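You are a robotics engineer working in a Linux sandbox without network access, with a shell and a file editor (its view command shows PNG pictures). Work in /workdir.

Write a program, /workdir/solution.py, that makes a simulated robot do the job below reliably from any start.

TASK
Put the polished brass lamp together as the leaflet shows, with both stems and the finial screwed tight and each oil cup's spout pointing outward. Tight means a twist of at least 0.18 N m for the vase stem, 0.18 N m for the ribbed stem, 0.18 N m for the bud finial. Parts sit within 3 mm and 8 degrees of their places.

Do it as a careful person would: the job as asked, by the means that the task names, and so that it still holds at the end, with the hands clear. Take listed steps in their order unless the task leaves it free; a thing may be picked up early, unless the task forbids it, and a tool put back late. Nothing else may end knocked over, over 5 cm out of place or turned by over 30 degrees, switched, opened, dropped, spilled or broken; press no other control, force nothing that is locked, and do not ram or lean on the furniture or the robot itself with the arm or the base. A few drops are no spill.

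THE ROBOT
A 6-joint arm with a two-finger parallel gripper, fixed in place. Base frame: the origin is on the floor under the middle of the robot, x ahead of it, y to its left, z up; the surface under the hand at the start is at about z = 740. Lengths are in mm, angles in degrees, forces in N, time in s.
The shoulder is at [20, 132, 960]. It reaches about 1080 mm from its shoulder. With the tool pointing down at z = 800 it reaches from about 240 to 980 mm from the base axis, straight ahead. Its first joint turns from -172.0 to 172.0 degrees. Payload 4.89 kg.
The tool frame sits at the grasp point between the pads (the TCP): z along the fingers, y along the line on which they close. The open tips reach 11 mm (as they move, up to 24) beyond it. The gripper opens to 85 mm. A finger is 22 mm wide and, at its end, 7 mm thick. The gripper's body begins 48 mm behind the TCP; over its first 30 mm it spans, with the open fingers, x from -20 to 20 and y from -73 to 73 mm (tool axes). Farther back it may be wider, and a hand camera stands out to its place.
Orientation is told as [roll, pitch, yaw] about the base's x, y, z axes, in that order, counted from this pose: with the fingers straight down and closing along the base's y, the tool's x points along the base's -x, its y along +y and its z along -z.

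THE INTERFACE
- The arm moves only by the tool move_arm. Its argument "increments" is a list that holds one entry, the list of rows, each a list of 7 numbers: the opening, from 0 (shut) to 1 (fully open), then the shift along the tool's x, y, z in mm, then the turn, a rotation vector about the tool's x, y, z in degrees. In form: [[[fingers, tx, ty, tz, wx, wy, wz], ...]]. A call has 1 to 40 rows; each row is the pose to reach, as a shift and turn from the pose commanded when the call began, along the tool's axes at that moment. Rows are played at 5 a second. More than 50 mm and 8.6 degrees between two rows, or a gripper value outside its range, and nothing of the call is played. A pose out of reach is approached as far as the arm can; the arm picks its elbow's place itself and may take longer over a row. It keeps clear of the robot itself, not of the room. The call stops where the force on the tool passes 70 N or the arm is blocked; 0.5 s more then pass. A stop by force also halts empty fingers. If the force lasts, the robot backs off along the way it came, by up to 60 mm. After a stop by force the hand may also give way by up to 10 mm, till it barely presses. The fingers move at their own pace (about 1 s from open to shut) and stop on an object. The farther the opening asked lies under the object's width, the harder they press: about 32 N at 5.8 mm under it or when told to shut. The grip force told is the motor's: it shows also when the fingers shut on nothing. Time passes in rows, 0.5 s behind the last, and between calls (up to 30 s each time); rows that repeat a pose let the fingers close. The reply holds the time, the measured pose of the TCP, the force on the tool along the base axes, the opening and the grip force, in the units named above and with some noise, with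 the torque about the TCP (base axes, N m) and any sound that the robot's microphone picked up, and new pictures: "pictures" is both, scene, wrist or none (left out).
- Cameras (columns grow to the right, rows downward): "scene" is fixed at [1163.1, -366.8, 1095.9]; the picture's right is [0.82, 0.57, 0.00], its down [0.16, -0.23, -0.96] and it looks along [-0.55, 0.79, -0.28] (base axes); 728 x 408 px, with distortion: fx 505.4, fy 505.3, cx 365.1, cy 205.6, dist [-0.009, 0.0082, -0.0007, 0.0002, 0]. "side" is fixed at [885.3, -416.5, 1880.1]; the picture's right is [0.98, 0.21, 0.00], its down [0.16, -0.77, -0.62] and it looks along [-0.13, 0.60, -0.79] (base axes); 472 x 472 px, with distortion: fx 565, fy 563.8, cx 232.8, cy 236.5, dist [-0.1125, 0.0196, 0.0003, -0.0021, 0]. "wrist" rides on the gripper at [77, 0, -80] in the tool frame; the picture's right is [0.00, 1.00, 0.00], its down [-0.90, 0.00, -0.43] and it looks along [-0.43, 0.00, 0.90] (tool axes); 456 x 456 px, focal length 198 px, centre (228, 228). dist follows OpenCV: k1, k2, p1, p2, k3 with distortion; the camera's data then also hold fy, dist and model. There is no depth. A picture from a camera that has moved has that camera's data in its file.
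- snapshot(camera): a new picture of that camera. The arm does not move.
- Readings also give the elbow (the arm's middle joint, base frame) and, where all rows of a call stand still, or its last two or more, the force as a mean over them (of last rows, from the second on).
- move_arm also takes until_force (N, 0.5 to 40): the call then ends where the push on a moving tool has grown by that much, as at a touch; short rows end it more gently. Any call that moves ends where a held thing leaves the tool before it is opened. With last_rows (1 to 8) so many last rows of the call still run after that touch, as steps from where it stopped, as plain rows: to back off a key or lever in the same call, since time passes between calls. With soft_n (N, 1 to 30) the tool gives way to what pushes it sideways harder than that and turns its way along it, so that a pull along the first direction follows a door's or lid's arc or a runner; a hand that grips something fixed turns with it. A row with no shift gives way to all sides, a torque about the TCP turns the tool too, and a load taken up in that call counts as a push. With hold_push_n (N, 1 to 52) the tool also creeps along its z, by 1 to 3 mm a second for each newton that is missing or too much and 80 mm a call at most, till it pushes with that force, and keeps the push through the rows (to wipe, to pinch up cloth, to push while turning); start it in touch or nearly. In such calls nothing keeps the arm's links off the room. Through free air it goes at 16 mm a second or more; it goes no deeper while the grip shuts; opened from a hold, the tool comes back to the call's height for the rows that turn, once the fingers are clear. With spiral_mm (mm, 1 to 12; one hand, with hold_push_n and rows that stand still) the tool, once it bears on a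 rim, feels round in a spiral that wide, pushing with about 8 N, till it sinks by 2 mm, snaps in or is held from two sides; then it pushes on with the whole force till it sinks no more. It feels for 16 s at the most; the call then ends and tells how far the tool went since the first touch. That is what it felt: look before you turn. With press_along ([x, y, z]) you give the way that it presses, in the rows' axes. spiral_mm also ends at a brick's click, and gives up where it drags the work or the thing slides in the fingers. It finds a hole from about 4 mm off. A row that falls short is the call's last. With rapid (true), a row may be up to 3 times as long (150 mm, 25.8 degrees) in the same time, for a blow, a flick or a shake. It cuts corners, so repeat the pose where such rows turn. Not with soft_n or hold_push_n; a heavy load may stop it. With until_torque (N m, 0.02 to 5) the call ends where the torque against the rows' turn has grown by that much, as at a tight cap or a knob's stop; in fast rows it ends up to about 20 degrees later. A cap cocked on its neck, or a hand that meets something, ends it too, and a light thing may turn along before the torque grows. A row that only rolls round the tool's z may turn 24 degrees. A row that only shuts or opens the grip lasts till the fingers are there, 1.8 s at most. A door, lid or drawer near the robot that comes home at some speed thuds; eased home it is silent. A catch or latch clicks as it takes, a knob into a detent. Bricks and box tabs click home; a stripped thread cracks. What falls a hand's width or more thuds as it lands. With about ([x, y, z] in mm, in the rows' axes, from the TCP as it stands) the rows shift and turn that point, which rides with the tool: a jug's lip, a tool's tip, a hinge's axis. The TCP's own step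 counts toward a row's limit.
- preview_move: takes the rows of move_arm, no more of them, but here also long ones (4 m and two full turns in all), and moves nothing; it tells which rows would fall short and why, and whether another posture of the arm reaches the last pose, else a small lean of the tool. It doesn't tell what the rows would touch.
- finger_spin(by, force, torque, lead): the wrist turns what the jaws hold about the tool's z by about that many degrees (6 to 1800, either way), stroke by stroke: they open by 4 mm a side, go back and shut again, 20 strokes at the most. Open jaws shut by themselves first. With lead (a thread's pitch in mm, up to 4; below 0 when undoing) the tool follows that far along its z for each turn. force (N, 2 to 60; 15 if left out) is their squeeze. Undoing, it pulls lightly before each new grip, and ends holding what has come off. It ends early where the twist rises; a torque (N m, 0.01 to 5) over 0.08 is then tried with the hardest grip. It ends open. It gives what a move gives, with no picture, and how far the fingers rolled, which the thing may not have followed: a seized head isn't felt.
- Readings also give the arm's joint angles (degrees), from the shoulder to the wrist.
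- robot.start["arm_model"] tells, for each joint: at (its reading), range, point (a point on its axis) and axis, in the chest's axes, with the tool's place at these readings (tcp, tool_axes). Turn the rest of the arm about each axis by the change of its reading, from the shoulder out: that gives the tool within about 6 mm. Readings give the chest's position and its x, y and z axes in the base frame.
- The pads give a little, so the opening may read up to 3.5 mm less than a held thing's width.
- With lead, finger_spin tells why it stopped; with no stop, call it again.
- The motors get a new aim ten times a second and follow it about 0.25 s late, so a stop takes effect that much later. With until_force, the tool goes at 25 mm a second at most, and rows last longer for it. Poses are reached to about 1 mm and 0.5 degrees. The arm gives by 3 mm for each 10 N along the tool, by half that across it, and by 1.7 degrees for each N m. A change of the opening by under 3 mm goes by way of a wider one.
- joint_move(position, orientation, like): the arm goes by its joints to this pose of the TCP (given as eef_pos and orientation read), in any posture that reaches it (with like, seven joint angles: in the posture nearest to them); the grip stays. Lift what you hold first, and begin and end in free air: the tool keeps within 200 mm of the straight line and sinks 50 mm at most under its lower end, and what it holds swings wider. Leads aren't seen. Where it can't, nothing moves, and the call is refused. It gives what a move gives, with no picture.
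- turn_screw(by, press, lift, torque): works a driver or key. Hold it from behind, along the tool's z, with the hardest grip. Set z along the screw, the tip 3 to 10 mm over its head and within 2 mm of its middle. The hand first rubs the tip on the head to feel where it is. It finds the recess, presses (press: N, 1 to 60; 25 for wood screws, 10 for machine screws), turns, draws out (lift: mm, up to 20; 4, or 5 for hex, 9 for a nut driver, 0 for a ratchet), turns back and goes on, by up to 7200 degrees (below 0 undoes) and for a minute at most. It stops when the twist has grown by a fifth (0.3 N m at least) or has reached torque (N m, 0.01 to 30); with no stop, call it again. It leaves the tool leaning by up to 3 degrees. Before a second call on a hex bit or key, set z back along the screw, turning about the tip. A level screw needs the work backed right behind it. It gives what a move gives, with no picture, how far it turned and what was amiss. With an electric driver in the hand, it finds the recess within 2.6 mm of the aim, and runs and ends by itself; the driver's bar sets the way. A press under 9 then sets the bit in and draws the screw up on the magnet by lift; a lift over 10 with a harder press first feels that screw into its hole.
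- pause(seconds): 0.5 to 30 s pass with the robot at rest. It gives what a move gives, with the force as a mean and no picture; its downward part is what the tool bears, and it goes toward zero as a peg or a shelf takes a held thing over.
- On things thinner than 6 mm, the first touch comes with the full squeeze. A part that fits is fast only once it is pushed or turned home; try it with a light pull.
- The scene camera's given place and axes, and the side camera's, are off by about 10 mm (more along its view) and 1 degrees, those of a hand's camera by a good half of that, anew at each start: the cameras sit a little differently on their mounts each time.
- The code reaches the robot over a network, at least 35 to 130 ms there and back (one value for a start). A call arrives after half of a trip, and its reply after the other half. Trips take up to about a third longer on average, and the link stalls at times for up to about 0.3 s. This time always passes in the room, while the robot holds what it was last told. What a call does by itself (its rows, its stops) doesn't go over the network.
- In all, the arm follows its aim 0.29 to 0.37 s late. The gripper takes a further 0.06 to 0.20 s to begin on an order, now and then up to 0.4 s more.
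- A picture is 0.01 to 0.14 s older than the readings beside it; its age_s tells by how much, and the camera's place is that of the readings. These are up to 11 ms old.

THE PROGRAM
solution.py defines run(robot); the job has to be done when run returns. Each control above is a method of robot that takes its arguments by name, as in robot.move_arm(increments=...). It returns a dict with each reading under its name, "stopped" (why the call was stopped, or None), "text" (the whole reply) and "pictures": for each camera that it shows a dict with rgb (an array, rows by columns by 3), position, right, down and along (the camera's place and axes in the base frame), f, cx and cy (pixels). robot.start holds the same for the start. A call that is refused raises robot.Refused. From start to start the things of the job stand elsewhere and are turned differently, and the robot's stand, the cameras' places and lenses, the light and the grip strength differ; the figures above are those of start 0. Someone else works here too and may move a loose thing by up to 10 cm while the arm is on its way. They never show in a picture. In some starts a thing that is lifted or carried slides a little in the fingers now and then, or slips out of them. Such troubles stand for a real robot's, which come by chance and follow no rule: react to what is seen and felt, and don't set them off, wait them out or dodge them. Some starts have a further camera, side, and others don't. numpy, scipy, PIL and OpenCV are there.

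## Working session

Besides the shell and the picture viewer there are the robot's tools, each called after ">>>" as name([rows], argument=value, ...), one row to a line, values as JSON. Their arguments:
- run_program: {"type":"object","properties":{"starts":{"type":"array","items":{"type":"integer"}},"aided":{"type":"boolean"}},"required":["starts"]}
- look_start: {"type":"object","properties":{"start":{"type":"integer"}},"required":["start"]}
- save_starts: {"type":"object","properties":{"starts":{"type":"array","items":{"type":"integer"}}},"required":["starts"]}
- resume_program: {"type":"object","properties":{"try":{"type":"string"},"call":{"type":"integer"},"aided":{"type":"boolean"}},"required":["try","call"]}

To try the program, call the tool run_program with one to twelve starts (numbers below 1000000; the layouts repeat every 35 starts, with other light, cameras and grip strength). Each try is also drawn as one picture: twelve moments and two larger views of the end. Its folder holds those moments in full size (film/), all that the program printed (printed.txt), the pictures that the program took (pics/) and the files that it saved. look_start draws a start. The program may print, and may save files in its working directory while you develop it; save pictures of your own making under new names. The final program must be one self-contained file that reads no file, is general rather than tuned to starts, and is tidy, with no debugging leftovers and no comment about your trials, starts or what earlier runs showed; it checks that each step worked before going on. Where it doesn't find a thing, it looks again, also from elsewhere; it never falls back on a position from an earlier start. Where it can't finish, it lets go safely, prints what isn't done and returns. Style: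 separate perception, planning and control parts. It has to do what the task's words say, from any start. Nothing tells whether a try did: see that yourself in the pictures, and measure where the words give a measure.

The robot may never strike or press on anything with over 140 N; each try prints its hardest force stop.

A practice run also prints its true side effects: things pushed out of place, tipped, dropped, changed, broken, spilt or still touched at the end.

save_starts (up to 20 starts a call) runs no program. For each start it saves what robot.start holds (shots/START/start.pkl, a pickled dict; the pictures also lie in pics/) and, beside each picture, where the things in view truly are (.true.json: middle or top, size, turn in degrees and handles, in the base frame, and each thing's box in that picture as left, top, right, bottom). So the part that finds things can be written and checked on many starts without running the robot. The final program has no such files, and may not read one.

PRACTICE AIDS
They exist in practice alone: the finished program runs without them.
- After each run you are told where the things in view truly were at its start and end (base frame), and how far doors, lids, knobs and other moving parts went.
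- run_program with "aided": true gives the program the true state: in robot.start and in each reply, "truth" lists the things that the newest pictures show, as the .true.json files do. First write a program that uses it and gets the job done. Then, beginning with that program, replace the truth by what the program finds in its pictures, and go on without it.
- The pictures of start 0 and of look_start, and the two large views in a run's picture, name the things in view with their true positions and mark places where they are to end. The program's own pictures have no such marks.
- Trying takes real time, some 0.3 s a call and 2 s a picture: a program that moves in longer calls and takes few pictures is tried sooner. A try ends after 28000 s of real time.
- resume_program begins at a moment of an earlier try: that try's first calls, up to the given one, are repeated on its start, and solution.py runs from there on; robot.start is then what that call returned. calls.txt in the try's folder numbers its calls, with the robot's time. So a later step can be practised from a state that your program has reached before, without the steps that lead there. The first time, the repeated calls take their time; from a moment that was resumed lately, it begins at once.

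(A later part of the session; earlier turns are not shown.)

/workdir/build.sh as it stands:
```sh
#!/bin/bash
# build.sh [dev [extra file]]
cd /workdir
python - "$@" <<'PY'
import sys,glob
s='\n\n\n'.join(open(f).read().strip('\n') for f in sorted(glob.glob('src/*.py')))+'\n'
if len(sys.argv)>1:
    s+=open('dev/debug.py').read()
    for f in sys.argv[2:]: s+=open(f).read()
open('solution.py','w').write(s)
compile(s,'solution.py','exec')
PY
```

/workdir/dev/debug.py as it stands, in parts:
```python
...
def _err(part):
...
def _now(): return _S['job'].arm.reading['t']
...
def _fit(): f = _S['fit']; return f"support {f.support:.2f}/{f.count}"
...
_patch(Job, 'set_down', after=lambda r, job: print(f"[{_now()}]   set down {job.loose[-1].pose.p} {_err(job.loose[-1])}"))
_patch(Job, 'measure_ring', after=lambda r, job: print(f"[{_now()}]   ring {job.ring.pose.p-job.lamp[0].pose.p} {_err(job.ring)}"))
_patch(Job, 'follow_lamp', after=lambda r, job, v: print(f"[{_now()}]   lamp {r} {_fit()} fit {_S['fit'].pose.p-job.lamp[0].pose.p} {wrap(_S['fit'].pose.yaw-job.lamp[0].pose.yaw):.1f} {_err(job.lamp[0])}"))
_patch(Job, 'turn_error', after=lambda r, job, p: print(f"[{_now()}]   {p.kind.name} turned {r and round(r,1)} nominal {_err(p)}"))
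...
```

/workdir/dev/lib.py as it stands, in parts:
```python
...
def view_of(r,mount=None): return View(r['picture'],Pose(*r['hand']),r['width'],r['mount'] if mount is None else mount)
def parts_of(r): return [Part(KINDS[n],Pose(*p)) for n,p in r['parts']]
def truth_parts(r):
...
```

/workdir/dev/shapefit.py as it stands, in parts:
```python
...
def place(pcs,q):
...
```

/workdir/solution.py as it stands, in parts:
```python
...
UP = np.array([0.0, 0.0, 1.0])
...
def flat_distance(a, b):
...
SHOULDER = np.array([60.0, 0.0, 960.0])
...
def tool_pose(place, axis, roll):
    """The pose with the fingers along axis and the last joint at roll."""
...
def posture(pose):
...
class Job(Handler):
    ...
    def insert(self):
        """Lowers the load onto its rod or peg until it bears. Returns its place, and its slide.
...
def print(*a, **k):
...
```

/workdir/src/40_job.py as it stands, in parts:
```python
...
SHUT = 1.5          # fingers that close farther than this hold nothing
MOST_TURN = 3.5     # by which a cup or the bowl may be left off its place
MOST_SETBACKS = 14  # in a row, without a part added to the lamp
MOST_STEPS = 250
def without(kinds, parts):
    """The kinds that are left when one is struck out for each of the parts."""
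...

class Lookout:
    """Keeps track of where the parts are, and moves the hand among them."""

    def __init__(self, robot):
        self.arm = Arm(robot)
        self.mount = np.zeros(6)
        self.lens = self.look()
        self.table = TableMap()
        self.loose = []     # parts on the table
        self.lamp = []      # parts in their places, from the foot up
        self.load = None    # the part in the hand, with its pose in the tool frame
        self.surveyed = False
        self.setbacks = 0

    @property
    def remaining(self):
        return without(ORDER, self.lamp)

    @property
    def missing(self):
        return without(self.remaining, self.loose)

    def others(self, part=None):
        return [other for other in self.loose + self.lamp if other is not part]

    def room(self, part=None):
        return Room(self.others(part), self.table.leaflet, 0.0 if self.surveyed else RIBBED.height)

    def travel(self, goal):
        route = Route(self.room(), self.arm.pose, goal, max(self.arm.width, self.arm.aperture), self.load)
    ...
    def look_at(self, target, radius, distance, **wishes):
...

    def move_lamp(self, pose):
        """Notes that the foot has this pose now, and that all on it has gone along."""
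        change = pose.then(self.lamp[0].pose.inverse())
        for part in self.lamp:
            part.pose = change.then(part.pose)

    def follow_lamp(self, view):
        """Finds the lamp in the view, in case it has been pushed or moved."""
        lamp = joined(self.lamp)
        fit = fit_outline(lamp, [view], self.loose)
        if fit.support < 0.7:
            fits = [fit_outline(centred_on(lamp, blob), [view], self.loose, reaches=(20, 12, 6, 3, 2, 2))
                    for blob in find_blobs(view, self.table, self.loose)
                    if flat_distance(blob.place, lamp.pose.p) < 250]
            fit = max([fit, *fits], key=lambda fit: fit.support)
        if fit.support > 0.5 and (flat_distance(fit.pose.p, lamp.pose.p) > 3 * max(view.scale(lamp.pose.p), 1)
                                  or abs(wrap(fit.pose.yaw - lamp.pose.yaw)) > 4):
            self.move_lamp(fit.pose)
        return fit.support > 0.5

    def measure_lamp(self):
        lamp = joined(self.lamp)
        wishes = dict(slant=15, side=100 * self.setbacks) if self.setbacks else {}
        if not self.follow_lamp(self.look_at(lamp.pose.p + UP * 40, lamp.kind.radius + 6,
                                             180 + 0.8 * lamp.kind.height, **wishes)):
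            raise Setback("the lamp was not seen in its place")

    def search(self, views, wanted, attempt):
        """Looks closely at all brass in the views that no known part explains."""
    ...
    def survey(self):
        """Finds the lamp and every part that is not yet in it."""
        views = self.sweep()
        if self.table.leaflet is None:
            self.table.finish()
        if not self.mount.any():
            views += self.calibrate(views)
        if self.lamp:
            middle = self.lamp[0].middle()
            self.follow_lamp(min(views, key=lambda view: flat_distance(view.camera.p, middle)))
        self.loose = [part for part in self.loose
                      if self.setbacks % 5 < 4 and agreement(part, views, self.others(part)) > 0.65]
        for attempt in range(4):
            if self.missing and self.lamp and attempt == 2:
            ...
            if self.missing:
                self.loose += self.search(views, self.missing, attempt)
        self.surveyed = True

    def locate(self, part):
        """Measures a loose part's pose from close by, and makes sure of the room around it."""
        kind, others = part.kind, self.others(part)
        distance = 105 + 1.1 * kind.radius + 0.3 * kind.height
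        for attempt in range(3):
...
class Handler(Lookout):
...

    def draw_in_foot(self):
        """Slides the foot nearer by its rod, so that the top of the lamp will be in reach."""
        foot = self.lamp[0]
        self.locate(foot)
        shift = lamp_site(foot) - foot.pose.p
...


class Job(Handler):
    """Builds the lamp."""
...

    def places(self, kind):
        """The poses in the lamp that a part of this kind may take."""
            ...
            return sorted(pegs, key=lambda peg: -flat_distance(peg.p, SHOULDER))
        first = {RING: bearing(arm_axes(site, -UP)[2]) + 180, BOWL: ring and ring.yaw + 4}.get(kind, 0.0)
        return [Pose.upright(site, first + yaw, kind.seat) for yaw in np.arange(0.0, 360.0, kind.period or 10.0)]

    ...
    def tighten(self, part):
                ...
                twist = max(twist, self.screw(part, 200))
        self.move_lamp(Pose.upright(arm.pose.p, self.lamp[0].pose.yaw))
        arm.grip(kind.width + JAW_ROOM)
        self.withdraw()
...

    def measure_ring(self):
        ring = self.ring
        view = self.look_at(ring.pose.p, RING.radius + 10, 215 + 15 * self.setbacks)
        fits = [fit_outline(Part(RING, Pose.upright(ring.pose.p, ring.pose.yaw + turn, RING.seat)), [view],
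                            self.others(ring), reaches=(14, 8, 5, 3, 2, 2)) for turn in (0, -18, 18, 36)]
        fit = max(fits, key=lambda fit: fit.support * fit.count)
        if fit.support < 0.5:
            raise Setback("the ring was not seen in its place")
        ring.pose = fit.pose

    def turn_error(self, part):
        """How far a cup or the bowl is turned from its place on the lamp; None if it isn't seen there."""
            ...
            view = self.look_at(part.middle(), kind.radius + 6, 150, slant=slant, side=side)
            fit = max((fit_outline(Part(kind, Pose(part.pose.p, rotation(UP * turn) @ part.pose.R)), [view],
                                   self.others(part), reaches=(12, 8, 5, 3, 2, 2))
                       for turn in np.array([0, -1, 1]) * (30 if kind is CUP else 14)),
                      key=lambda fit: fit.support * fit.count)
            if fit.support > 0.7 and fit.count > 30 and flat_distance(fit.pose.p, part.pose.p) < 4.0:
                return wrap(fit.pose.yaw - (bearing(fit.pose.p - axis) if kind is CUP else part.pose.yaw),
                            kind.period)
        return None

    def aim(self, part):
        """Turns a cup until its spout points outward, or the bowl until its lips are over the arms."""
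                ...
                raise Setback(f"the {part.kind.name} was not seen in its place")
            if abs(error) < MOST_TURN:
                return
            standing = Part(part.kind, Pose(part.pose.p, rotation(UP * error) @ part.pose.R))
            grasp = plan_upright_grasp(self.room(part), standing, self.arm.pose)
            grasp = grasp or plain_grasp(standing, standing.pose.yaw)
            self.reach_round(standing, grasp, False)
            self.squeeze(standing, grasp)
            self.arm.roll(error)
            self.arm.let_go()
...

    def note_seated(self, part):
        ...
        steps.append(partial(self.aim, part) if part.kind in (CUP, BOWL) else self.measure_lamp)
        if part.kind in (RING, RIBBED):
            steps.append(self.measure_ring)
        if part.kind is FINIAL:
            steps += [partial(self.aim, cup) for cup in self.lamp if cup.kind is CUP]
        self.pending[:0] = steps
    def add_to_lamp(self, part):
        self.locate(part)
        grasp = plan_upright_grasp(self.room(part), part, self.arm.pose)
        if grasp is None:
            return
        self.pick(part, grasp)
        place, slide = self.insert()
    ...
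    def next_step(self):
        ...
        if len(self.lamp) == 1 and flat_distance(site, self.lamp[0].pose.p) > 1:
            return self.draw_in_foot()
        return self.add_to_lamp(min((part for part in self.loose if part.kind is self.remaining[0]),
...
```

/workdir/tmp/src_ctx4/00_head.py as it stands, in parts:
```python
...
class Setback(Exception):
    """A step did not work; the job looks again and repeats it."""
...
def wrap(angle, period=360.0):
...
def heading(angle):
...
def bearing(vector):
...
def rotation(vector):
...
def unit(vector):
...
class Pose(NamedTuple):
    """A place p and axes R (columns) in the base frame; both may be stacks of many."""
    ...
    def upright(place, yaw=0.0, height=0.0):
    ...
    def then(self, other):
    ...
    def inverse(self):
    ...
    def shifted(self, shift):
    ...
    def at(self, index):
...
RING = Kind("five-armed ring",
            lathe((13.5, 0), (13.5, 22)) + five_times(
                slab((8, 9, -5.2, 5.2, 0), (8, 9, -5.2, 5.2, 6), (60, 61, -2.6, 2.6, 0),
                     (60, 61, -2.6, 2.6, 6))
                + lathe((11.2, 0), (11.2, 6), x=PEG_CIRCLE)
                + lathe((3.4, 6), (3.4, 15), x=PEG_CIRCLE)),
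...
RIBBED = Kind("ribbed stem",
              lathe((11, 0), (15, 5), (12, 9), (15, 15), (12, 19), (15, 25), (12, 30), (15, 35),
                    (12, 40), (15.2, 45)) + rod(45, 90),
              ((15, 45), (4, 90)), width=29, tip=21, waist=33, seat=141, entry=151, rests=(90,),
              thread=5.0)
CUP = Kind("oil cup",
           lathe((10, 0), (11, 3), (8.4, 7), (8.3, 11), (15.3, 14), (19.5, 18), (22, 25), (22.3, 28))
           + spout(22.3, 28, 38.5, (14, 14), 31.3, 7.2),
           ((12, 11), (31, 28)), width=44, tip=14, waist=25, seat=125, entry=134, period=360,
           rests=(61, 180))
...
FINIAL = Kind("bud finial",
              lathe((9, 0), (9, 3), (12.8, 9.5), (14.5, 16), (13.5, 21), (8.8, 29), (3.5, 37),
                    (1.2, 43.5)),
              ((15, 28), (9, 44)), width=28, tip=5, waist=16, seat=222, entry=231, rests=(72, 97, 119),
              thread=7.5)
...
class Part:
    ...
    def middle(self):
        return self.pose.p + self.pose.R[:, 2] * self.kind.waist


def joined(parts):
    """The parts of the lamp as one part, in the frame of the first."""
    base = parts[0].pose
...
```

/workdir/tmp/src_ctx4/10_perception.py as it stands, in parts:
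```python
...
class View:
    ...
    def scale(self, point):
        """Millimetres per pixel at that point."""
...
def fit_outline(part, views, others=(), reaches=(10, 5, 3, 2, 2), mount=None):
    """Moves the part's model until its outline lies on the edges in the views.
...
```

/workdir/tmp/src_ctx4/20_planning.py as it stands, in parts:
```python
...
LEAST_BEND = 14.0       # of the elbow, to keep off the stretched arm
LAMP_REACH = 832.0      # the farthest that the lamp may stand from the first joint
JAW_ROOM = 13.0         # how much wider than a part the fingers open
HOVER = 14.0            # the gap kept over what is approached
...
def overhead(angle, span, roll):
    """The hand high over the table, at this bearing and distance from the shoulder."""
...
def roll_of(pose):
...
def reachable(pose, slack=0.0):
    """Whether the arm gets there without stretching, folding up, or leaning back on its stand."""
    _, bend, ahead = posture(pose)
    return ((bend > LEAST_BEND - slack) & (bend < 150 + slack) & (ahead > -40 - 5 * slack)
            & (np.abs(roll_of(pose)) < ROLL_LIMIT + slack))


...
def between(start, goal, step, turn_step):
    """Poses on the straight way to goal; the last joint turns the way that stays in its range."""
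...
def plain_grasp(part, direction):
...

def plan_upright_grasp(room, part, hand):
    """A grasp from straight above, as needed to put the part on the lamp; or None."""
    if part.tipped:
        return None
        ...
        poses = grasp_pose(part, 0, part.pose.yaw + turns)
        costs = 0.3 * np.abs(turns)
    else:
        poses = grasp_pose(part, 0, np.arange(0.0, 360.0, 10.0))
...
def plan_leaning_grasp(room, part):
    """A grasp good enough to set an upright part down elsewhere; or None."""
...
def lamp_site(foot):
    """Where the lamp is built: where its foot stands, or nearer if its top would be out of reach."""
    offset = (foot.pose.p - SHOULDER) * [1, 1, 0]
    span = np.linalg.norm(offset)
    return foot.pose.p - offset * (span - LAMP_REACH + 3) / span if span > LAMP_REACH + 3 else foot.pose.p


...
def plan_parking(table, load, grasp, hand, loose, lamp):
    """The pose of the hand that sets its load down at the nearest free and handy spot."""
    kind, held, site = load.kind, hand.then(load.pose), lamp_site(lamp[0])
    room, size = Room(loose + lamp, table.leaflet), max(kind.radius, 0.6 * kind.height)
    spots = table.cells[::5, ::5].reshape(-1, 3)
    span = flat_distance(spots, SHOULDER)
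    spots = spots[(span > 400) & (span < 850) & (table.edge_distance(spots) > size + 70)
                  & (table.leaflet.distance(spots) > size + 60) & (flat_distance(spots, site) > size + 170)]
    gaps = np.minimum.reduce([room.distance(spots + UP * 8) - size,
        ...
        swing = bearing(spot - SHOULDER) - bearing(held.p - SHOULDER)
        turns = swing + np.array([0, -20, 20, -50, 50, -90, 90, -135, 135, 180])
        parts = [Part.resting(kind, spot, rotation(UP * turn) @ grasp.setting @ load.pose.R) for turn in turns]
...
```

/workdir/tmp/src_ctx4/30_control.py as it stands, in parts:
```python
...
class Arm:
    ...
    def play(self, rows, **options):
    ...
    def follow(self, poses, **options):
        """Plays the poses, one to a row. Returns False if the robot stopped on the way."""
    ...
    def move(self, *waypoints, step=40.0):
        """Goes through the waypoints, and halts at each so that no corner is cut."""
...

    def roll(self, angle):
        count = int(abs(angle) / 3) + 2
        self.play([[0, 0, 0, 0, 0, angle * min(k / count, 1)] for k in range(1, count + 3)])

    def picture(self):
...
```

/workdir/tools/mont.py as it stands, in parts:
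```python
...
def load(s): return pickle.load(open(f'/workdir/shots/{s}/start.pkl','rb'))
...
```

```bash
cd /workdir; ./build.sh; cat > tmp/near.py <<'E'
import json,glob,sys
sys.path.insert(0,'/workdir')
from solution import *
spans=[]
for s in range(35):
    for f in glob.glob(f'shots/{s}/pics/*.true.json'):
        T=json.load(open(f)); T=T if isinstance(T,list) else T.get('things',T)
        t=[t for t in T if t['name']=='lamp foot']
        if t: spans.append((round(flat_distance(np.array(t[0]['centre']),SHOULDER)),s)); break
print(sorted(spans))
for z in (780,800,870,910,940,1000,1040):
    print(z,[(r,int(posture(p).ahead),int(posture(p).bend)) for r in (180,250,300,340,365,400,430) for p in [tool_pose(np.array([60.+r,0,z]),-UP,np.array(0.))]])
E
python tmp/near.py; grep -rn "stand\b" runs/0*/printed.txt | head -5 | cut -c1-400; cat dev/x_probe.py | head -40
```

```text
[(431, 19), (436, 28), (482, 14), (491, 20), (497, 11), (536, 17), (551, 10), (593, 7), (648, 32), (658, 25), (663, 23), (677, 31), (679, 18), (688, 24), (709, 4), (733, 8), (738, 16), (740, 27), (746, 6), (746, 34), (757, 1), (762, 26), (773, 13), (776, 3), (787, 15), (794, 33), (795, 21), (796, 29), (816, 0), (828, 12), (842, 22), (851, 5), (854, 9), (872, 30), (875, 2)]
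780 [(180, -259, 172), (250, -41, 162), (300, 19, 155), (340, 55, 148), (365, 75, 145), (400, 101, 139), (430, 122, 134)]
800 [(180, -314, 169), (250, -98, 161), (300, -22, 153), (340, 21, 147), (365, 45, 144), (400, 75, 138), (430, 99, 134)]
870 [(180, -366, 158), (250, -218, 153), (300, -131, 148), (340, -75, 142), (365, -43, 139), (400, -4, 134), (430, 26, 130)]
910 [(180, -371, 153), (250, -250, 148), (300, -170, 143), (340, -113, 139), (365, -81, 136), (400, -39, 131), (430, -6, 127)]
940 [(180, -371, 148), (250, -265, 144), (300, -190, 140), (340, -135, 136), (365, -103, 133), (400, -61, 128), (430, -27, 124)]
1000 [(180, -366, 139), (250, -279, 136), (300, -214, 132), (340, -163, 128), (365, -133, 126), (400, -91, 122), (430, -57, 118)]
1040 [(180, -359, 133), (250, -280, 130), (300, -221, 127), (340, -173, 123), (365, -144, 121), (400, -104, 117), (430, -71, 113)]
def _experiment(robot):
    job = Job(robot); arm = job.arm
    print(robot.start['text'][:900])
    def ok(pose):
        back = arm.pose.inverse(); s = back.then(pose)
        r = robot.preview_move(increments=[[[1.0, *map(float, s.p), *map(float, Rotation.from_matrix(s.R).as_rotvec(degrees=True))]]])
        return r['text']
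    print(ok(tool_pose(SHOULDER + heading(78.) * 380 + UP * 150, -UP, np.array(90.))))
    print(ok(tool_pose(SHOULDER + heading(78.) * 600 + UP * 150, -UP, np.array(90.))))
    for z in (780, 950, 1110, 1250):
        for roll in (90., -90.):
            line = []
            for b in (-40., 0., 40., 80., 120.):
                lo, hi = 150., 650.
                for _ in range(5):
                    m = (lo + hi) / 2
                    t = ok(tool_pose(SHOULDER + heading(b) * m + UP * (z - 960), -UP, np.array(roll)))
                    if 'meet' in t or 'short' in t.split('\n')[0] and 'no row' not in t: lo = m
                    else: hi = m
                pose = tool_pose(SHOULDER + heading(b) * hi + UP * (z - 960), -UP, np.array(roll))
                e = arm_links(pose)[0][11] - SHOULDER
                line.append(f"{hi:.0f}({e @ heading(b):.0f})")
            print(z, roll, line)
def _dev_setup():
    global _run
    _run = _experiment
```

```bash
cd /workdir; grep -l "meet" runs/*/printed.txt; for f in $(grep -l "meet" runs/*/printed.txt | tail -2); do echo == $f; grep -v "^truth" $f | cut -c1-420 | tail -22; done
```

```text
runs/015_start1/printed.txt
runs/015_start4/printed.txt
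runs/017_start4/printed.txt
== runs/015_start4/printed.txt
[884.1]   grip w 43.4 tilt 0 gap 43.5 roll -105 hover support 0.96/170 [-0.09  0.11  0.  ]
[905.6]   inserted [ 0.15  0.23 -0.2 ] err [ 0.42  0.81 -0.2 ] yaw 0.1 tilt 0
CUP 0.9438202247191011 89 [0.57 0.74 0.  ] 0.03839646322273893
Looking again: the arm fell short of its aim
[951.6] survey done, 69 pictures, leaflet [883.   519.73 740.  ] 49
[957.5] located oil cup [895.04 255.59 740.  ] support 1.00/175 err [ 0.38 -0.4   0.  ] yaw 0.6 tilt 0
[968.6]   grip w 43.6 tilt 0 gap 43.5 roll 146 hover support 0.63/169 [-0.44 -0.12  0.  ]
      [972.8] move_arm [840.5, 334.9, 824.2] w 0.1 F [0.0, 1.5, 0.0] stopped in row 9: the held thing left the tool
      [972.8] held w 0.1 z 47.5 err [-73.66  97.12  64.5 ] yaw 35.4 tilt 61
Looking again: stopped in row 9: the held thing left the tool; the commanded pose is now the measured one
[1016.3] survey done, 79 pictures, leaflet [883.   519.73 740.  ] 49
     oil cup [917.42 232.86 740.  ] err [ 1.83 -5.28 17.  ] yaw 30.4 tilt 60
Looking again: the oil cup is not where it was
[1058.8] survey done, 89 pictures, leaflet [883.   519.73 740.  ] 49
Looking again: the oil cup is not where it was
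      [1097.5] move_arm [135.2, 391.6, 1111.0] w 85.1 F [-0.2, 0.7, 0.8] out of reach, approached as far as the arm can: row 10 (row 10: the arm would meet the robot's body
Looking again: the arm fell short of its aim
[1127.1] survey done, 106 pictures, leaflet [883.   519.73 740.  ] 49
     oil cup [917.25 232.71 740.  ] err [ 1.67 -5.43 17.  ] yaw 30.7 tilt 60
Looking again: the oil cup is not where it was
Not done: oil cup, oil cup, lipped bowl, small bead, bud finial
cpu 48 sim 1135.0 setbacks 7
== runs/017_start4/printed.txt
t: 0.0
eef_pos: [502.5, 252.2, 1049.2]
orientation: [0.0, 0.0, 0.0]
contact_force: [0.4, -0.5, -0.5]
wrist_torque: [-0.01, -0.01, 0.02]
width: 85.3
gripper_force: 0.1
joint angles: [14.4, 1.4, 0.0, 102.4, 103.8, 90.0, 14.4]
elbow: [65.8, 7.6, 1385.0]
chest position: [-0.0, 0.1, 959.9]
chest axes: [[1.0, 0.0, 0.0], [0.0, 1.0, 0.0], [0.0, 0.0, 1.0]]
would fall short: row 1 (row 1: the arm would meet the robot's body; short by 109.0 mm and 9.0 degrees; no clear posture reaches the last pose from here; it does with the tool turned by [-13.0, 8.0, 0.0] degrees about the base axes)
every row is in reach
780 90.0 ['275(-7)', '275(-7)', '275(-7)', '275(-7)', '447(128)']
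780 -90.0 ['275(-7)', '275(-7)', '275(-7)', '275(-7)', '650(252)']
950 90.0 ['212(-252)', '212(-252)', '212(-252)', '369(-98)', '572(104)']
950 -90.0 ['212(-252)', '212(-252)', '212(-252)', '369(-98)', '650(172)']
1110 90.0 ['181(-231)', '166(-211)', '166(-211)', '416(-93)', '634(125)']
1110 -90.0 ['166(-211)', '166(-211)', '166(-211)', '416(-93)', '650(141)']
1250 90.0 ['181(-200)', '166(-183)', '166(-183)', '400(-91)', '650(167)']
1250 -90.0 ['166(-183)', '166(-183)', '166(-183)', '400(-91)', '650(167)']
cpu 0 sim 0.0 setbacks 0
```

```bash
cd /workdir; cat > dev/x_probe.py <<'E'
def _experiment(robot):
    job = Job(robot); arm = job.arm
    def ok(pose):
        back = arm.pose.inverse(); s = back.then(pose)
        r = robot.preview_move(increments=[[[1.0, *map(float, s.p), *map(float, Rotation.from_matrix(s.R).as_rotvec(degrees=True))]]])
        return 'every row is in reach' in r['text']
    for z in (790, 870, 910, 1000, 1110):
        line = []
        for b in (-90., -60., 40., 50., 55., 60., 65., 70., 75., 80., 90., 100., 110.):
            lo, hi = 200., 712.
            for _ in range(7):
                m = (lo + hi) / 2
                if ok(tool_pose(SHOULDER + heading(b) * m + UP * (z - 960), -UP, np.array(0. if b > 0 else 0.))): hi = m
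                else: lo = m
            pose = tool_pose(SHOULDER + heading(b) * hi + UP * (z - 960), -UP, np.array(0.))
            line.append(f"{b:.0f}:{hi:.0f}({posture(pose).ahead:.0f})")
        print(z, *line)
def _dev_setup():
    global _run
    _run = _experiment
E
./build.sh dev dev/x_probe.py
```

```text
(no output)
```

>>> run_program(starts=[28], aided=true)

```text
start 28: the program ran to its end; ended at 18 s after 456 calls; force stops 0; side effects: none; picture: runs/024_start28/film.png
truly, at the start (base frame, mm): lamp foot middle [236.0, 399.0, 779.0], turned 56.0 degrees; drip plate middle [449.0, 301.0, 751.0], turned -41.0 degrees; large bead middle [323.0, 503.0, 747.0], turned -173.0 degrees; five-armed ring middle [88.0, 659.0, 751.0], turned 66.0 degrees; oil cup middle [583.0, 209.0, 754.0], turned -35.0 degrees; oil cup middle [688.0, 64.0, 754.0], turned -103.0 degrees; oil cup middle [872.0, 154.0, 754.0], turned -122.0 degrees; oil cup middle [564.0, 477.0, 754.0], turned -45.0 degrees; oil cup middle [920.0, 290.0, 754.0], turned -176.0 degrees; lipped bowl middle [750.0, 283.0, 752.0], turned -54.0 degrees; small bead middle [750.0, 139.0, 746.0], turned -137.0 degrees; vase stem middle [350.0, 639.0, 781.0], turned -98.0 degrees; ribbed stem middle [489.0, 458.0, 785.0], turned -53.0 degrees; bud finial middle [691.0, 224.0, 761.0], turned -167.0 degrees
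truly, at the end (base frame, mm): lamp foot middle [236.0, 399.0, 779.0], turned 56.0 degrees; drip plate middle [449.0, 301.0, 751.0], turned -41.0 degrees; large bead middle [323.0, 503.0, 747.0], turned -173.0 degrees; five-armed ring middle [88.0, 659.0, 751.0], turned 66.0 degrees; oil cup middle [583.0, 209.0, 754.0], turned -35.0 degrees; oil cup middle [688.0, 64.0, 754.0], turned -103.0 degrees; oil cup middle [872.0, 154.0, 754.0], turned -122.0 degrees; oil cup middle [564.0, 477.0, 754.0], turned -45.0 degrees; oil cup middle [920.0, 290.0, 754.0], turned -176.0 degrees; lipped bowl middle [750.0, 283.0, 752.0], turned -54.0 degrees; small bead middle [750.0, 139.0, 746.0], turned -137.0 degrees; vase stem middle [350.0, 639.0, 781.0], turned -98.0 degrees; ribbed stem middle [489.0, 458.0, 785.0], turned -53.0 degrees; bud finial middle [691.0, 224.0, 761.0], turned -167.0 degrees
790 -90:712(289) -60:712(289) 40:368(63) 50:332(31) 55:316(15) 60:304(2) 65:296(-7) 70:288(-16) 75:284(-21) 80:276(-32) 90:268(-43) 100:276(-32) 110:304(2)
870 -90:712(255) -60:712(255) 40:400(-4) 50:364(-45) 55:352(-60) 60:344(-70) 65:336(-80) 70:328(-91) 75:324(-97) 80:320(-102) 90:312(-114) 100:324(-97) 110:356(-55)
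910 -90:712(241) -60:712(241) 40:416(-22) 50:380(-63) 55:368(-78) 60:360(-88) 65:352(-98) 70:348(-103) 75:344(-108) 80:340(-114) 90:336(-119) 100:348(-103) 110:376(-68)
1000 -90:712(216) -60:712(216) 40:440(-47) 50:404(-87) 55:396(-97) 60:388(-106) 65:380(-115) 70:380(-115) 75:380(-115) 80:380(-115) 90:376(-120) 100:396(-97) 110:416(-74)
1110 -90:712(208) -60:712(208) 40:456(-55) 50:424(-89) 55:412(-102) 60:404(-110) 65:400(-115) 70:400(-115) 75:400(-115) 80:400(-115) 90:392(-123) 100:420(-93) 110:440(-72)
cpu 1 sim 0.0 setbacks 0
```

```bash
cd /workdir; cat > dev/x_probe.py <<'E'
def _experiment(robot):
    job = Job(robot); arm = job.arm
    print([l for l in robot.start['text'].split('\n') if l.startswith(('eef', 'joint', 'elbow', 'chest'))])
    def why(pose):
        back = arm.pose.inverse(); leg = between(arm.pose, pose, 45.0, 7.0); rows = []
        for k in range(len(leg.p)):
            s = back.then(leg.at(k)); rows.append([1.0, *map(float, s.p), *map(float, Rotation.from_matrix(s.R).as_rotvec(degrees=True))])
        return robot.preview_move(increments=[rows[-40:]])['text']
    print(why(tool_pose(SHOULDER + heading(40.) * 380 + UP * -50, -UP, np.array(0.)))[:300])
    for b in (-60., -30., 0., 20., 40., 50., 60., 70., 80., 90., 100., 110.):
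        arm.move(overhead(b, 640, 0.)) if b != -60 else arm.move(overhead(20, 640, 0.), overhead(-20, 640, 0.), overhead(b, 640, 0.))
        line = []
        for z in (790, 870, 910, 1000, 1110):
            lo, hi = 200., 712.
            for _ in range(6):
                m = (lo + hi) / 2
                t = why(tool_pose(SHOULDER + heading(b) * m + UP * (z - 960), -UP, np.array(0.)))
                if 'every row is in reach' in t: hi = m
                else: lo = m; last = t
            pose = tool_pose(SHOULDER + heading(b) * hi + UP * (z - 960), -UP, np.array(0.))
            line.append(f"{z}:{hi:.0f}({posture(pose).ahead:.0f})")
        print(b, *line, re.findall(r'row \d+: ([^;)]*)', last)[:1])
def _dev_setup():
    global _run
    _run = _experiment
E
./build.sh dev dev/x_probe.py
```

```text
(no output)
```

>>> run_program(starts=[28,19], aided=true)

```text
start 28: the program ran to its end; ended at 50 s after 375 calls; force stops 0; side effects: none; picture: runs/025_start28/film.png
truly, at the start (base frame, mm): lamp foot middle [236.0, 399.0, 779.0], turned 56.0 degrees; drip plate middle [449.0, 301.0, 751.0], turned -41.0 degrees; large bead middle [323.0, 503.0, 747.0], turned -173.0 degrees; five-armed ring middle [88.0, 659.0, 751.0], turned 66.0 degrees; oil cup middle [583.0, 209.0, 754.0], turned -35.0 degrees; oil cup middle [688.0, 64.0, 754.0], turned -103.0 degrees; oil cup middle [872.0, 154.0, 754.0], turned -122.0 degrees; oil cup middle [564.0, 477.0, 754.0], turned -45.0 degrees; oil cup middle [920.0, 290.0, 754.0], turned -176.0 degrees; lipped bowl middle [750.0, 283.0, 752.0], turned -54.0 degrees; small bead middle [750.0, 139.0, 746.0], turned -137.0 degrees; vase stem middle [350.0, 639.0, 781.0], turned -98.0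 degrees; ribbed stem middle [489.0, 458.0, 785.0], turned -53.0 degrees; bud finial middle [691.0, 224.0, 761.0], turned -167.0 degrees
truly, at the end (base frame, mm): lamp foot middle [236.0, 399.0, 779.0], turned 56.0 degrees; drip plate middle [449.0, 301.0, 751.0], turned -41.0 degrees; large bead middle [323.0, 503.0, 747.0], turned -173.0 degrees; five-armed ring middle [88.0, 659.0, 751.0], turned 66.0 degrees; oil cup middle [583.0, 209.0, 754.0], turned -35.0 degrees; oil cup middle [688.0, 64.0, 754.0], turned -103.0 degrees; oil cup middle [872.0, 154.0, 754.0], turned -122.0 degrees; oil cup middle [564.0, 477.0, 754.0], turned -45.0 degrees; oil cup middle [920.0, 290.0, 754.0], turned -176.0 degrees; lipped bowl middle [750.0, 283.0, 752.0], turned -54.0 degrees; small bead middle [750.0, 139.0, 746.0], turned -137.0 degrees; vase stem middle [350.0, 639.0, 781.0], turned -98.0 degrees; ribbed stem middle [489.0, 458.0, 785.0], turned -53.0 degrees; bud finial middle [691.0, 224.0, 761.0], turned -167.0 degrees
['eef_pos: [41.4, 429.7, 1083.4]', 'joint angles: [74.3, -10.8, 0.0, 108.5, 97.7, 90.0, 74.3]', 'elbow: [30.3, -77.5, 1374.6]', 'chest position: [-0.2, -0.0, 960.0]', 'chest axes: [[1.0, 0.0, 0.0], [0.0, 1.0, 0.0], [0.0, 0.0, 1.0]]']
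would fall short: row 5, 6, 7, 8, 9, 10, 11, 12, 13, 14, 15, 16, 17, 18, 19, 20 (row 5: the arm would meet the robot's body; short by 7.0 mm and 0.0 degrees; another posture of the arm reaches the last pose)
-60.0 790:272(-37) 870:232(-254) 910:216(-310) 1000:208(-333) 1110:208(-317) ["the arm would meet the robot's body"]
-30.0 790:272(-37) 870:232(-254) 910:216(-310) 1000:208(-333) 1110:208(-317) ["the arm would meet the robot's body"]
0.0 790:272(-37) 870:232(-254) 910:216(-310) 1000:208(-333) 1110:208(-317) ["the arm would meet the robot's body"]
20.0 790:272(-37) 870:232(-254) 910:216(-310) 1000:208(-333) 1110:208(-317) ["the arm would meet the robot's body"]
40.0 790:272(-37) 870:232(-254) 910:216(-310) 1000:208(-333) 1110:208(-317) ["the arm would meet the robot's body"]
50.0 790:272(-37) 870:232(-254) 910:216(-310) 1000:208(-333) 1110:208(-317) ["the arm would meet the robot's body"]
60.0 790:272(-37) 870:232(-254) 910:304(-164) 1000:360(-139) 1110:376(-141) ["the arm would meet the robot's body"]
70.0 790:272(-37) 870:304(-126) 910:328(-130) 1000:376(-120) 1110:400(-115) ["the arm would meet the robot's body"]
80.0 790:272(-37) 870:312(-114) 910:336(-119) 1000:384(-111) 1110:400(-115) ["the arm would meet the robot's body"]
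90.0 790:272(-37) 870:312(-114) 910:336(-119) 1000:376(-120) 1110:392(-123) ["the arm would meet the robot's body"]
100.0 790:272(-37) 870:312(-114) 910:352(-98) 1000:400(-92) 1110:424(-89) ["the arm would meet the robot's body"]
110.0 790:264(-49) 870:336(-80) 910:368(-78) 1000:416(-74) 1110:440(-72) ["the arm would meet the robot's body"]
cpu 1 sim 48.4 setbacks 0

start 19: the program ran to its end; ended at 67 s after 374 calls; force stops 0; side effects: none; picture: runs/025_start19/film.png
truly, at the start (base frame, mm): lamp foot middle [412.0, 249.0, 779.0], turned -108.0 degrees; drip plate middle [236.0, 479.0, 751.0], turned 117.0 degrees; large bead middle [334.0, 702.0, 747.0], turned -48.0 degrees; five-armed ring middle [503.0, 714.0, 751.0], turned -48.0 degrees; oil cup middle [790.0, 21.0, 754.0], turned 8.0 degrees; oil cup middle [740.0, 395.0, 754.0], turned 70.0 degrees; oil cup middle [823.0, 106.0, 754.0], turned 55.0 degrees; oil cup middle [641.0, 349.0, 754.0], turned -28.0 degrees; oil cup middle [830.0, 338.0, 754.0], turned -144.0 degrees; lipped bowl middle [984.0, 114.0, 752.0], turned 12.0 degrees; small bead middle [703.0, 257.0, 746.0], turned -121.0 degrees; vase stem middle [404.0, 651.0, 781.0], turned 147.0 degrees; ribbed stem middle [419.0, 537.0, 785.0], turned 76.0 degrees; bud finial middle [675.0, 447.0, 761.0], turned -75.0 degrees
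truly, at the end (base frame, mm): lamp foot middle [412.0, 249.0, 779.0], turned -108.0 degrees; drip plate middle [236.0, 479.0, 751.0], turned 117.0 degrees; large bead middle [334.0, 702.0, 747.0], turned -48.0 degrees; five-armed ring middle [503.0, 714.0, 751.0], turned -48.0 degrees; oil cup middle [790.0, 21.0, 754.0], turned 8.0 degrees; oil cup middle [740.0, 395.0, 754.0], turned 70.0 degrees; oil cup middle [823.0, 106.0, 754.0], turned 55.0 degrees; oil cup middle [641.0, 349.0, 754.0], turned -28.0 degrees; oil cup middle [830.0, 338.0, 754.0], turned -144.0 degrees; lipped bowl middle [984.0, 114.0, 752.0], turned 12.0 degrees; small bead middle [703.0, 257.0, 746.0], turned -121.0 degrees; vase stem middle [404.0, 651.0, 781.0], turned 147.0 degrees; ribbed stem middle [419.0, 537.0, 785.0], turned 76.0 degrees; bud finial middle [675.0, 447.0, 761.0], turned -75.0 degrees
['eef_pos: [492.4, -140.9, 1011.3]', 'joint angles: [-35.2, -4.7, 0.0, 114.1, 109.4, 90.0, -35.2]', 'elbow: [31.3, 26.2, 1380.3]', 'chest position: [0.1, -0.1, 960.0]', 'chest axes: [[1.0, 0.0004, 0.0], [-0.0004, 1.0, 0.0], [0.0, 0.0, 1.0]]']
every row is in reach
-60.0 790:272(-37) 870:232(-254) 910:216(-310) 1000:208(-333) 1110:208(-317) ["the arm would meet the robot's body"]
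-30.0 790:272(-37) 870:232(-254) 910:216(-310) 1000:208(-333) 1110:208(-317) ["the arm would meet the robot's body"]
0.0 790:272(-37) 870:232(-254) 910:216(-310) 1000:208(-333) 1110:208(-317) ["the arm would meet the robot's body"]
20.0 790:272(-37) 870:224(-271) 910:216(-310) 1000:208(-333) 1110:208(-317) ["the arm would meet the robot's body"]
40.0 790:272(-37) 870:232(-254) 910:216(-310) 1000:208(-333) 1110:208(-317) ["the arm would meet the robot's body"]
50.0 790:272(-37) 870:232(-254) 910:216(-310) 1000:208(-333) 1110:208(-317) ["the arm would meet the robot's body"]
60.0 790:272(-37) 870:240(-238) 910:304(-164) 1000:360(-139) 1110:376(-141) ["the arm would meet the robot's body"]
70.0 790:272(-37) 870:304(-126) 910:336(-119) 1000:376(-120) 1110:400(-115) ["the arm would meet the robot's body"]
80.0 790:272(-37) 870:304(-126) 910:336(-119) 1000:376(-120) 1110:400(-115) ["the arm would meet the robot's body"]
90.0 790:272(-37) 870:312(-114) 910:336(-119) 1000:376(-120) 1110:392(-123) ["the arm would meet the robot's body"]
100.0 790:272(-37) 870:312(-114) 910:344(-108) 1000:392(-101) 1110:416(-98) ["the arm would meet the robot's body"]
110.0 790:264(-49) 870:336(-80) 910:368(-78) 1000:416(-74) 1110:440(-72) ["the arm would meet the robot's body"]
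cpu 1 sim 64.1 setbacks 0
```

```bash
cd /workdir; python - <<'E'
def edit(p, *pairs):
    s=open(p).read()
    for a,b in pairs:
        assert s.count(a)==1,(p,a,s.count(a))
        s=s.replace(a,b)
    open(p,'w').write(s)

edit('src/20_planning.py',
('''LAMP_REACH = 832.0      # the farthest that the lamp may stand from the first joint
''','''LAMP_SPANS = 445.0, 830.0   # how near to and far from the first joint the lamp can be built
'''),
('''    _, bend, ahead = posture(pose)
    return ((bend > LEAST_BEND - slack) & (bend < 150 + slack) & (ahead > -40 - 5 * slack)
''','''    _, bend, ahead = posture(pose)
    stand = np.interp(bearing(pose.p - SHOULDER), (45, 60, 95, 120), (-150, -95, -95, -35))
    return ((bend > LEAST_BEND - slack) & (bend < 150 + slack) & (ahead > stand - 2 * slack)
'''),
('''def plan_upright_grasp(room, part, hand):
    """A grasp from straight above, as needed to put the part on the lamp; or None."""
''','''def plan_upright_grasp(room, part, hand, places=()):
    """A grasp from straight above, if possible one that lets the part get to a place; or None."""
'''),
('''        costs = 0.3 * np.abs(turns)
''','''        seated = [reachable(place.then(part.pose.inverse()).then(poses), -2) for place in places]
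        costs = 0.3 * np.abs(turns) - 50 * np.any(seated, axis=0)
'''),
('''    """Where the lamp is built: where its foot stands, or nearer if its top would be out of reach."""
    offset = (foot.pose.p - SHOULDER) * [1, 1, 0]
    span = np.linalg.norm(offset)
    return foot.pose.p - offset * (span - LAMP_REACH + 3) / span if span > LAMP_REACH + 3 else foot.pose.p
''','''    """Where the lamp is built: where its foot stands, unless some of it would be out of reach."""
    offset = (foot.pose.p - SHOULDER) * [1, 1, 0]
    span = np.linalg.norm(offset)
    excess = span - np.clip(span, *LAMP_SPANS)
    return foot.pose.p - unit(offset) * excess if abs(excess) > 5 else foot.pose.p
'''),
('''    """The pose of the hand that sets its load down at the nearest free and handy spot."""
    kind, held, site = load.kind, hand.then(load.pose), lamp_site(lamp[0])
''','''    """The pose of the hand that sets its load down at the nearest free and handy spot.

    A cup that is held from above is also turned so that the last joint has room both ways.
    """
    kind, held, site = load.kind, hand.then(load.pose), lamp_site(lamp[0])
    unwind = roll_of(hand) if kind is CUP and held.tilt < 5 and hand.tilt > 175 else 0.0
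'''),
('''        turns = swing + np.array([0,''','''        turns = swing + unwind + np.array([0,'''),
)

edit('src/30_control.py',
('''    def roll(self, angle):
        count = int(abs(angle) / 3) + 2
        self.play([[0, 0, 0, 0, 0, angle * min(k / count, 1)] for k in range(1, count + 3)])
''','''    def swivel(self, pivot, angle):
        """Turns the hand slowly about the vertical through pivot."""
        hand = self.pose.shifted(-pivot)
        shares = np.r_[np.linspace(0, 1, int(abs(angle) / 3) + 3)[1:], 1, 1]
        if not self.follow([Pose(pivot, rotation(UP * angle * share)).then(hand) for share in shares]):
            raise Setback(self.stopped)
'''))

edit('src/40_job.py',
('''MOST_TURN = 3.5     # by which a cup or the bowl may be left off its place
''','''AIMED = 3.5         # by how much a cup or the bowl may be off its place when it is put on
STILL_AIMED = 6.5   # the same at the end
BOWL_TURN = 4.0     # of the bowl's lips from the ring's arms
'''),
('''    def move_lamp(self, pose):
        """Notes that the foot has this pose now, and that all on it has gone along."""
        change = pose.then(self.lamp[0].pose.inverse())
        for part in self.lamp:
            part.pose = change.then(part.pose)

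    def follow_lamp(self, view):
''','''    def follow_lamp(self, view, tolerance):
'''),
('''        if fit.support > 0.5 and (flat_distance(fit.pose.p, lamp.pose.p) > 3 * max(view.scale(lamp.pose.p), 1)
                                  or abs(wrap(fit.pose.yaw - lamp.pose.yaw)) > 4):
            self.move_lamp(fit.pose)
        return fit.support > 0.5

    def measure_lamp(self):
        lamp = joined(self.lamp)
        wishes = dict(slant=15, side=100 * self.setbacks) if self.setbacks else {}
        if not self.follow_lamp(self.look_at(lamp.pose.p + UP * 40, lamp.kind.radius + 6,
                                             180 + 0.8 * lamp.kind.height, **wishes)):
            raise Setback("the lamp was not seen in its place")
''','''        if fit.support > 0.5 and max(flat_distance(fit.pose.p, lamp.pose.p),
                                     0.75 * abs(wrap(fit.pose.yaw - lamp.pose.yaw))) > tolerance:
            move_together(self.lamp, fit.pose)
        return fit.support > 0.5

    def measure_lamp(self, tolerance=3.5):
        lamp = joined(self.lamp)
        wishes = dict(slant=15, side=100 * self.setbacks) if self.setbacks > 1 else {}
        view = self.look_at(lamp.pose.p + UP * 40, lamp.kind.radius + 6, 180 + 0.8 * lamp.kind.height,
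                            **wishes)
        if not self.follow_lamp(view, tolerance):
            raise Setback("the lamp was not seen in its place")

    def measure_ring(self):
        """Finds the ring, with the cups on it; it turns along a little when a part is screwed."""
        parts = [part for part in self.lamp if part.kind in (RING, CUP)]
        others = [other for other in self.others() if other not in parts]
        crown = joined(parts)
        view = self.look_at(crown.pose.p, crown.kind.radius + 10, 215 + 15 * self.setbacks)
        fits = [fit_outline(crown.turned(turn), [view], others, reaches=(14, 8, 5, 3, 2, 2))
                for turn in (0, -18, 18, 36)]
        fit = max(fits, key=lambda fit: fit.support * fit.count)
        if fit.support < 0.5:
            raise Setback("the ring was not seen in its place")
        move_together(parts, fit.pose)
'''),
('''    @property
    def missing(self):
        return without(self.remaining, self.loose)
''','''    @property
    def missing(self):
        return without(self.remaining, self.loose)

    @property
    def ring(self):
        return next((part for part in self.lamp if part.kind is RING), None)
'''),
('''    @property
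    def ring(self):
        return next((part for part in self.lamp if part.kind is RING), None)

    def places(''','''    def places('''),
('''class Lookout:
''','''def move_together(parts, pose):
    """Notes that the first of the parts has this pose now, and that the others have gone along."""
    change = pose.then(parts[0].pose.inverse())
    for part in parts:
        part.pose = change.then(part.pose)


class Lookout:
'''),
('''            self.follow_lamp(min(views, key=lambda view: flat_distance(view.camera.p, middle)))
''','''            self.follow_lamp(min(views, key=lambda view: flat_distance(view.camera.p, middle)), 8.0)
'''),
('''                self.loose += self.search(views, self.missing, attempt)
        self.surveyed = True
''','''                self.loose += self.search(views, self.missing, attempt)
        self.surveyed = True
        if self.lamp:
            self.measure_lamp(tolerance=1.5)
        if self.ring:
            self.measure_ring()
'''),
('''    def draw_in_foot(self):
        """Slides the foot nearer by its rod, so that the top of the lamp will be in reach."""
''','''    def slide_foot(self):
        """Slides the foot a little way by its rod, so that all of the lamp will be in reach."""
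'''),
('return self.draw_in_foot()','return self.slide_foot()'),
('BOWL: ring and ring.yaw + 4}','BOWL: ring and ring.yaw + BOWL_TURN}'),
('''        self.move_lamp(Pose.upright(arm.pose.p, self.lamp[0].pose.yaw))
''','''        move_together(self.lamp, Pose.upright(arm.pose.p, self.lamp[0].pose.yaw))
'''),
('''    def measure_ring(self):
        ring = self.ring
        view = self.look_at(ring.pose.p, RING.radius + 10, 215 + 15 * self.setbacks)
        fits = [fit_outline(Part(RING, Pose.upright(ring.pose.p, ring.pose.yaw + turn, RING.seat)), [view],
                            self.others(ring), reaches=(14, 8, 5, 3, 2, 2)) for turn in (0, -18, 18, 36)]
        fit = max(fits, key=lambda fit: fit.support * fit.count)
        if fit.support < 0.5:
            raise Setback("the ring was not seen in its place")
        ring.pose = fit.pose

''',''),
('''            fit = max((fit_outline(Part(kind, Pose(part.pose.p, rotation(UP * turn) @ part.pose.R)), [view],
                                   self.others(part), reaches=(12, 8, 5, 3, 2, 2))
''','''            fit = max((fit_outline(part.turned(turn), [view], self.others(part), reaches=(12, 8, 5, 3, 2, 2))
'''),
('''flat_distance(fit.pose.p, part.pose.p) < 4.0:
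                return wrap(fit.pose.yaw - (bearing(fit.pose.p - axis) if kind is CUP else part.pose.yaw),
                            kind.period)
''','''flat_distance(fit.pose.p, part.pose.p) < 6.0:
                wanted = bearing(fit.pose.p - axis) if kind is CUP else self.ring.pose.yaw + BOWL_TURN
                return wrap(fit.pose.yaw - wanted, kind.period)
'''),
('    def aim(self, part):','    def aim(self, part, tolerance=AIMED):'),
('''            if abs(error) < MOST_TURN:
                return
            standing = Part(part.kind, Pose(part.pose.p, rotation(UP * error) @ part.pose.R))
            grasp = plan_upright_grasp(self.room(part), standing, self.arm.pose)
            grasp = grasp or plain_grasp(standing, standing.pose.yaw)
''','''            if abs(error) < tolerance:
                return
            room, standing = self.room(part), part.turned(error)
            grasp = (plan_upright_grasp(room, standing, self.arm.pose) or plan_leaning_grasp(room, standing)
                     or plain_grasp(standing, standing.pose.yaw))
'''),
('self.arm.roll(error)','self.arm.swivel(part.pose.p, -error)'),
('''        if part.kind in (RING, RIBBED):
''','''        if part.kind in (RING, RIBBED, FINIAL):
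'''),
('[partial(self.aim, cup) for cup','[partial(self.aim, cup, STILL_AIMED) for cup'),
('''        grasp = plan_upright_grasp(self.room(part), part, self.arm.pose)
        if grasp is None:
            return
''','''        grasp = plan_upright_grasp(self.room(part), part, self.arm.pose, self.places(part.kind))
        if grasp is None:
            return
'''),
)
edit('src/00_head.py',
('''        return self.pose.p + self.pose.R[:, 2] * self.kind.waist
''','''        return self.pose.p + self.pose.R[:, 2] * self.kind.waist

    def turned(self, angle):
        return Part(self.kind, Pose(self.pose.p, rotation(UP * angle) @ self.pose.R))
'''))
edit('dev/debug.py',
("after=lambda r, job, v: print(f\"[{_now()}]   lamp {r}","after=lambda r, job, v, tol: print(f\"[{_now()}]   lamp {r}"),
("ring {job.ring.pose.p-job.lamp[0].pose.p} {_err(job.ring)}","ring {job.ring.pose.p-job.lamp[0].pose.p} {_fit()} {_err(job.ring)}"))
E
sed -n '1,6p' dev/x_tight.py > dev/x_quiet.py; cat dev/x_quiet.py; cat dev/lib.py
```

```text
import builtins as _b
_LOG = open('log.txt', 'w')
def print(*a, **k):
    _b.print(*a, **k, file=_LOG, flush=True)
    s = ' '.join(map(str, a))
    if s.startswith(('Looking', 'The ', 'Not ', 'Stop', 'Trace', 'cpu')): _b.print(s[:1500] if s.startswith('Trace') else s[:100])
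import sys,pickle,glob,os
os.chdir('/workdir')
exec(''.join(open(f).read()+'\n' for f in sorted(glob.glob('src/*.py'))))
sys.path.insert(0,'tools'); from mont import *
np.set_printoptions(precision=2,suppress=True,linewidth=200)
KINDS={k.name:k for k in ORDER}
def rundir(n): return glob.glob(f'runs/{int(n):03d}_*')[0]
def recs(n): return pickle.load(open(rundir(n)+'/views.pkl','rb'))
def view_of(r,mount=None): return View(r['picture'],Pose(*r['hand']),r['width'],r['mount'] if mount is None else mount)
def parts_of(r): return [Part(KINDS[n],Pose(*p)) for n,p in r['parts']]
def truth_parts(r):
    out=[]
    for t in r['truth'] or []:
        if t['name'] not in KINDS: continue
        k=KINDS[t['name']]; c=np.array(t['centre'],float)
        yaw=t['yaw']+{'oil cup':-90,'five-armed ring':-90,'lipped bowl':54}.get(k.name,0)
        if k is CUP: c=c-4.5*heading(np.array(float(yaw)))
        if k is RING: c=c-6.3*heading(np.array(float(yaw)))
        out.append(Part(k,Pose.upright(c,yaw,t['foot_top_z'][0]-TABLE)))
    return out
def show(v,parts=(),zoom=1,gamma=.7,crop=None,half=75):
    im=(255*(v.image/255)**gamma).astype(np.uint8)
    if zoom!=1: im=cv2.resize(im,None,fx=zoom,fy=zoom,interpolation=cv2.INTER_CUBIC)
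    for p in parts:
        if v.depth(p.pose.p)<20: continue
        P,N=v.outline(p.pieces())
        for u in np.round((v.project(P)+.5)*zoom-.5).astype(int)[::2 if zoom<2 else 1]:
            if (u>=0).all() and (u<456*zoom).all(): im[u[1],u[0]]=(0,255,255)
    if crop is not None:
        c=np.clip(v.project(crop),half,456-half); a=((c-half)*zoom).astype(int); im=im[a[1]:a[1]+2*half*zoom,a[0]:a[0]+2*half*zoom]
    return im
```

```bash
cd /workdir; nproc; cat > dev/t_crown.py <<'E'
exec(open('/workdir/dev/lib.py').read())
for d in ('023_start30','023_start21','023_start20','023_start24','023_start26'):
    R=pickle.load(open(f'runs/{d}/views.pkl','rb'))
    for r in R:
        if 'measure_lamp' not in r['stage']: continue
        P=parts_of(r); 
        if not any(p.kind is CUP and p.pose.p[2]>800 for p in P): continue
        parts=[p for p in P if p.kind in (RING,CUP) and p.pose.p[2]>800]; others=[p for p in P if p not in parts]
        crown=joined(parts); v=view_of(r)
        fits=[fit_outline(crown.turned(t),[v],others,reaches=(14,8,5,3,2,2)) for t in (0,-18,18,36)]
        f=max(fits,key=lambda f:f.support*f.count)
        t=[p for p in truth_parts(r) if p.kind is RING]
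        print(d,r['t'],f'{f.support:.2f}/{f.count}',[round(x.support,2) for x in fits], t and (f.pose.p-t[0].pose.p, round(wrap(f.pose.yaw-t[0].pose.yaw,72),1)))
E
python dev/t_crown.py
```

```text
2
023_start30 1078.3 0.79/418 [np.float64(0.74), np.float64(0.79), np.float64(0.72), np.float64(0.07)] (array([0.12, 1.81, 0.  ]), np.float64(0.3))
023_start30 1377.5 0.83/362 [np.float64(0.7), np.float64(0.83), np.float64(0.75), np.float64(0.07)] (array([0.14, 1.63, 0.  ]), np.float64(-0.2))
023_start21 957.6 0.84/416 [np.float64(0.84), np.float64(0.41), np.float64(0.84), np.float64(0.08)] (array([0.89, 0.87, 0.  ]), np.float64(0.4))
023_start21 1295.9 0.79/364 [np.float64(0.78), np.float64(0.77), np.float64(0.79), np.float64(0.0)] (array([ 0.8 , -0.09,  0.  ]), np.float64(1.4))
023_start20 983.1 0.94/413 [np.float64(0.94), np.float64(0.94), np.float64(0.93), np.float64(0.06)] (array([0.29, 0.65, 0.  ]), np.float64(-0.2))
023_start20 1245.2 0.89/367 [np.float64(0.9), np.float64(0.89), np.float64(0.89), np.float64(0.0)] (array([-0.16,  0.94,  0.  ]), np.float64(-0.5))
023_start24 834.8 0.76/417 [np.float64(0.71), np.float64(0.72), np.float64(0.76), np.float64(0.0)] (array([0.14, 0.71, 0.  ]), np.float64(0.2))
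023_start24 1082.3 0.74/369 [np.float64(0.71), np.float64(0.74), np.float64(0.73), np.float64(0.0)] (array([0.38, 1.13, 0.  ]), np.float64(0.1))
023_start26 1002.1 0.82/411 [np.float64(0.82), np.float64(0.25), np.float64(0.62), np.float64(0.06)] (array([ 0.97, -0.3 ,  0.  ]), np.float64(0.2))
023_start26 1251.0 0.84/361 [np.float64(0.84), np.float64(0.84), np.float64(0.84), np.float64(0.03)] (array([ 0.93, -0.38,  0.  ]), np.float64(-0.1))
```

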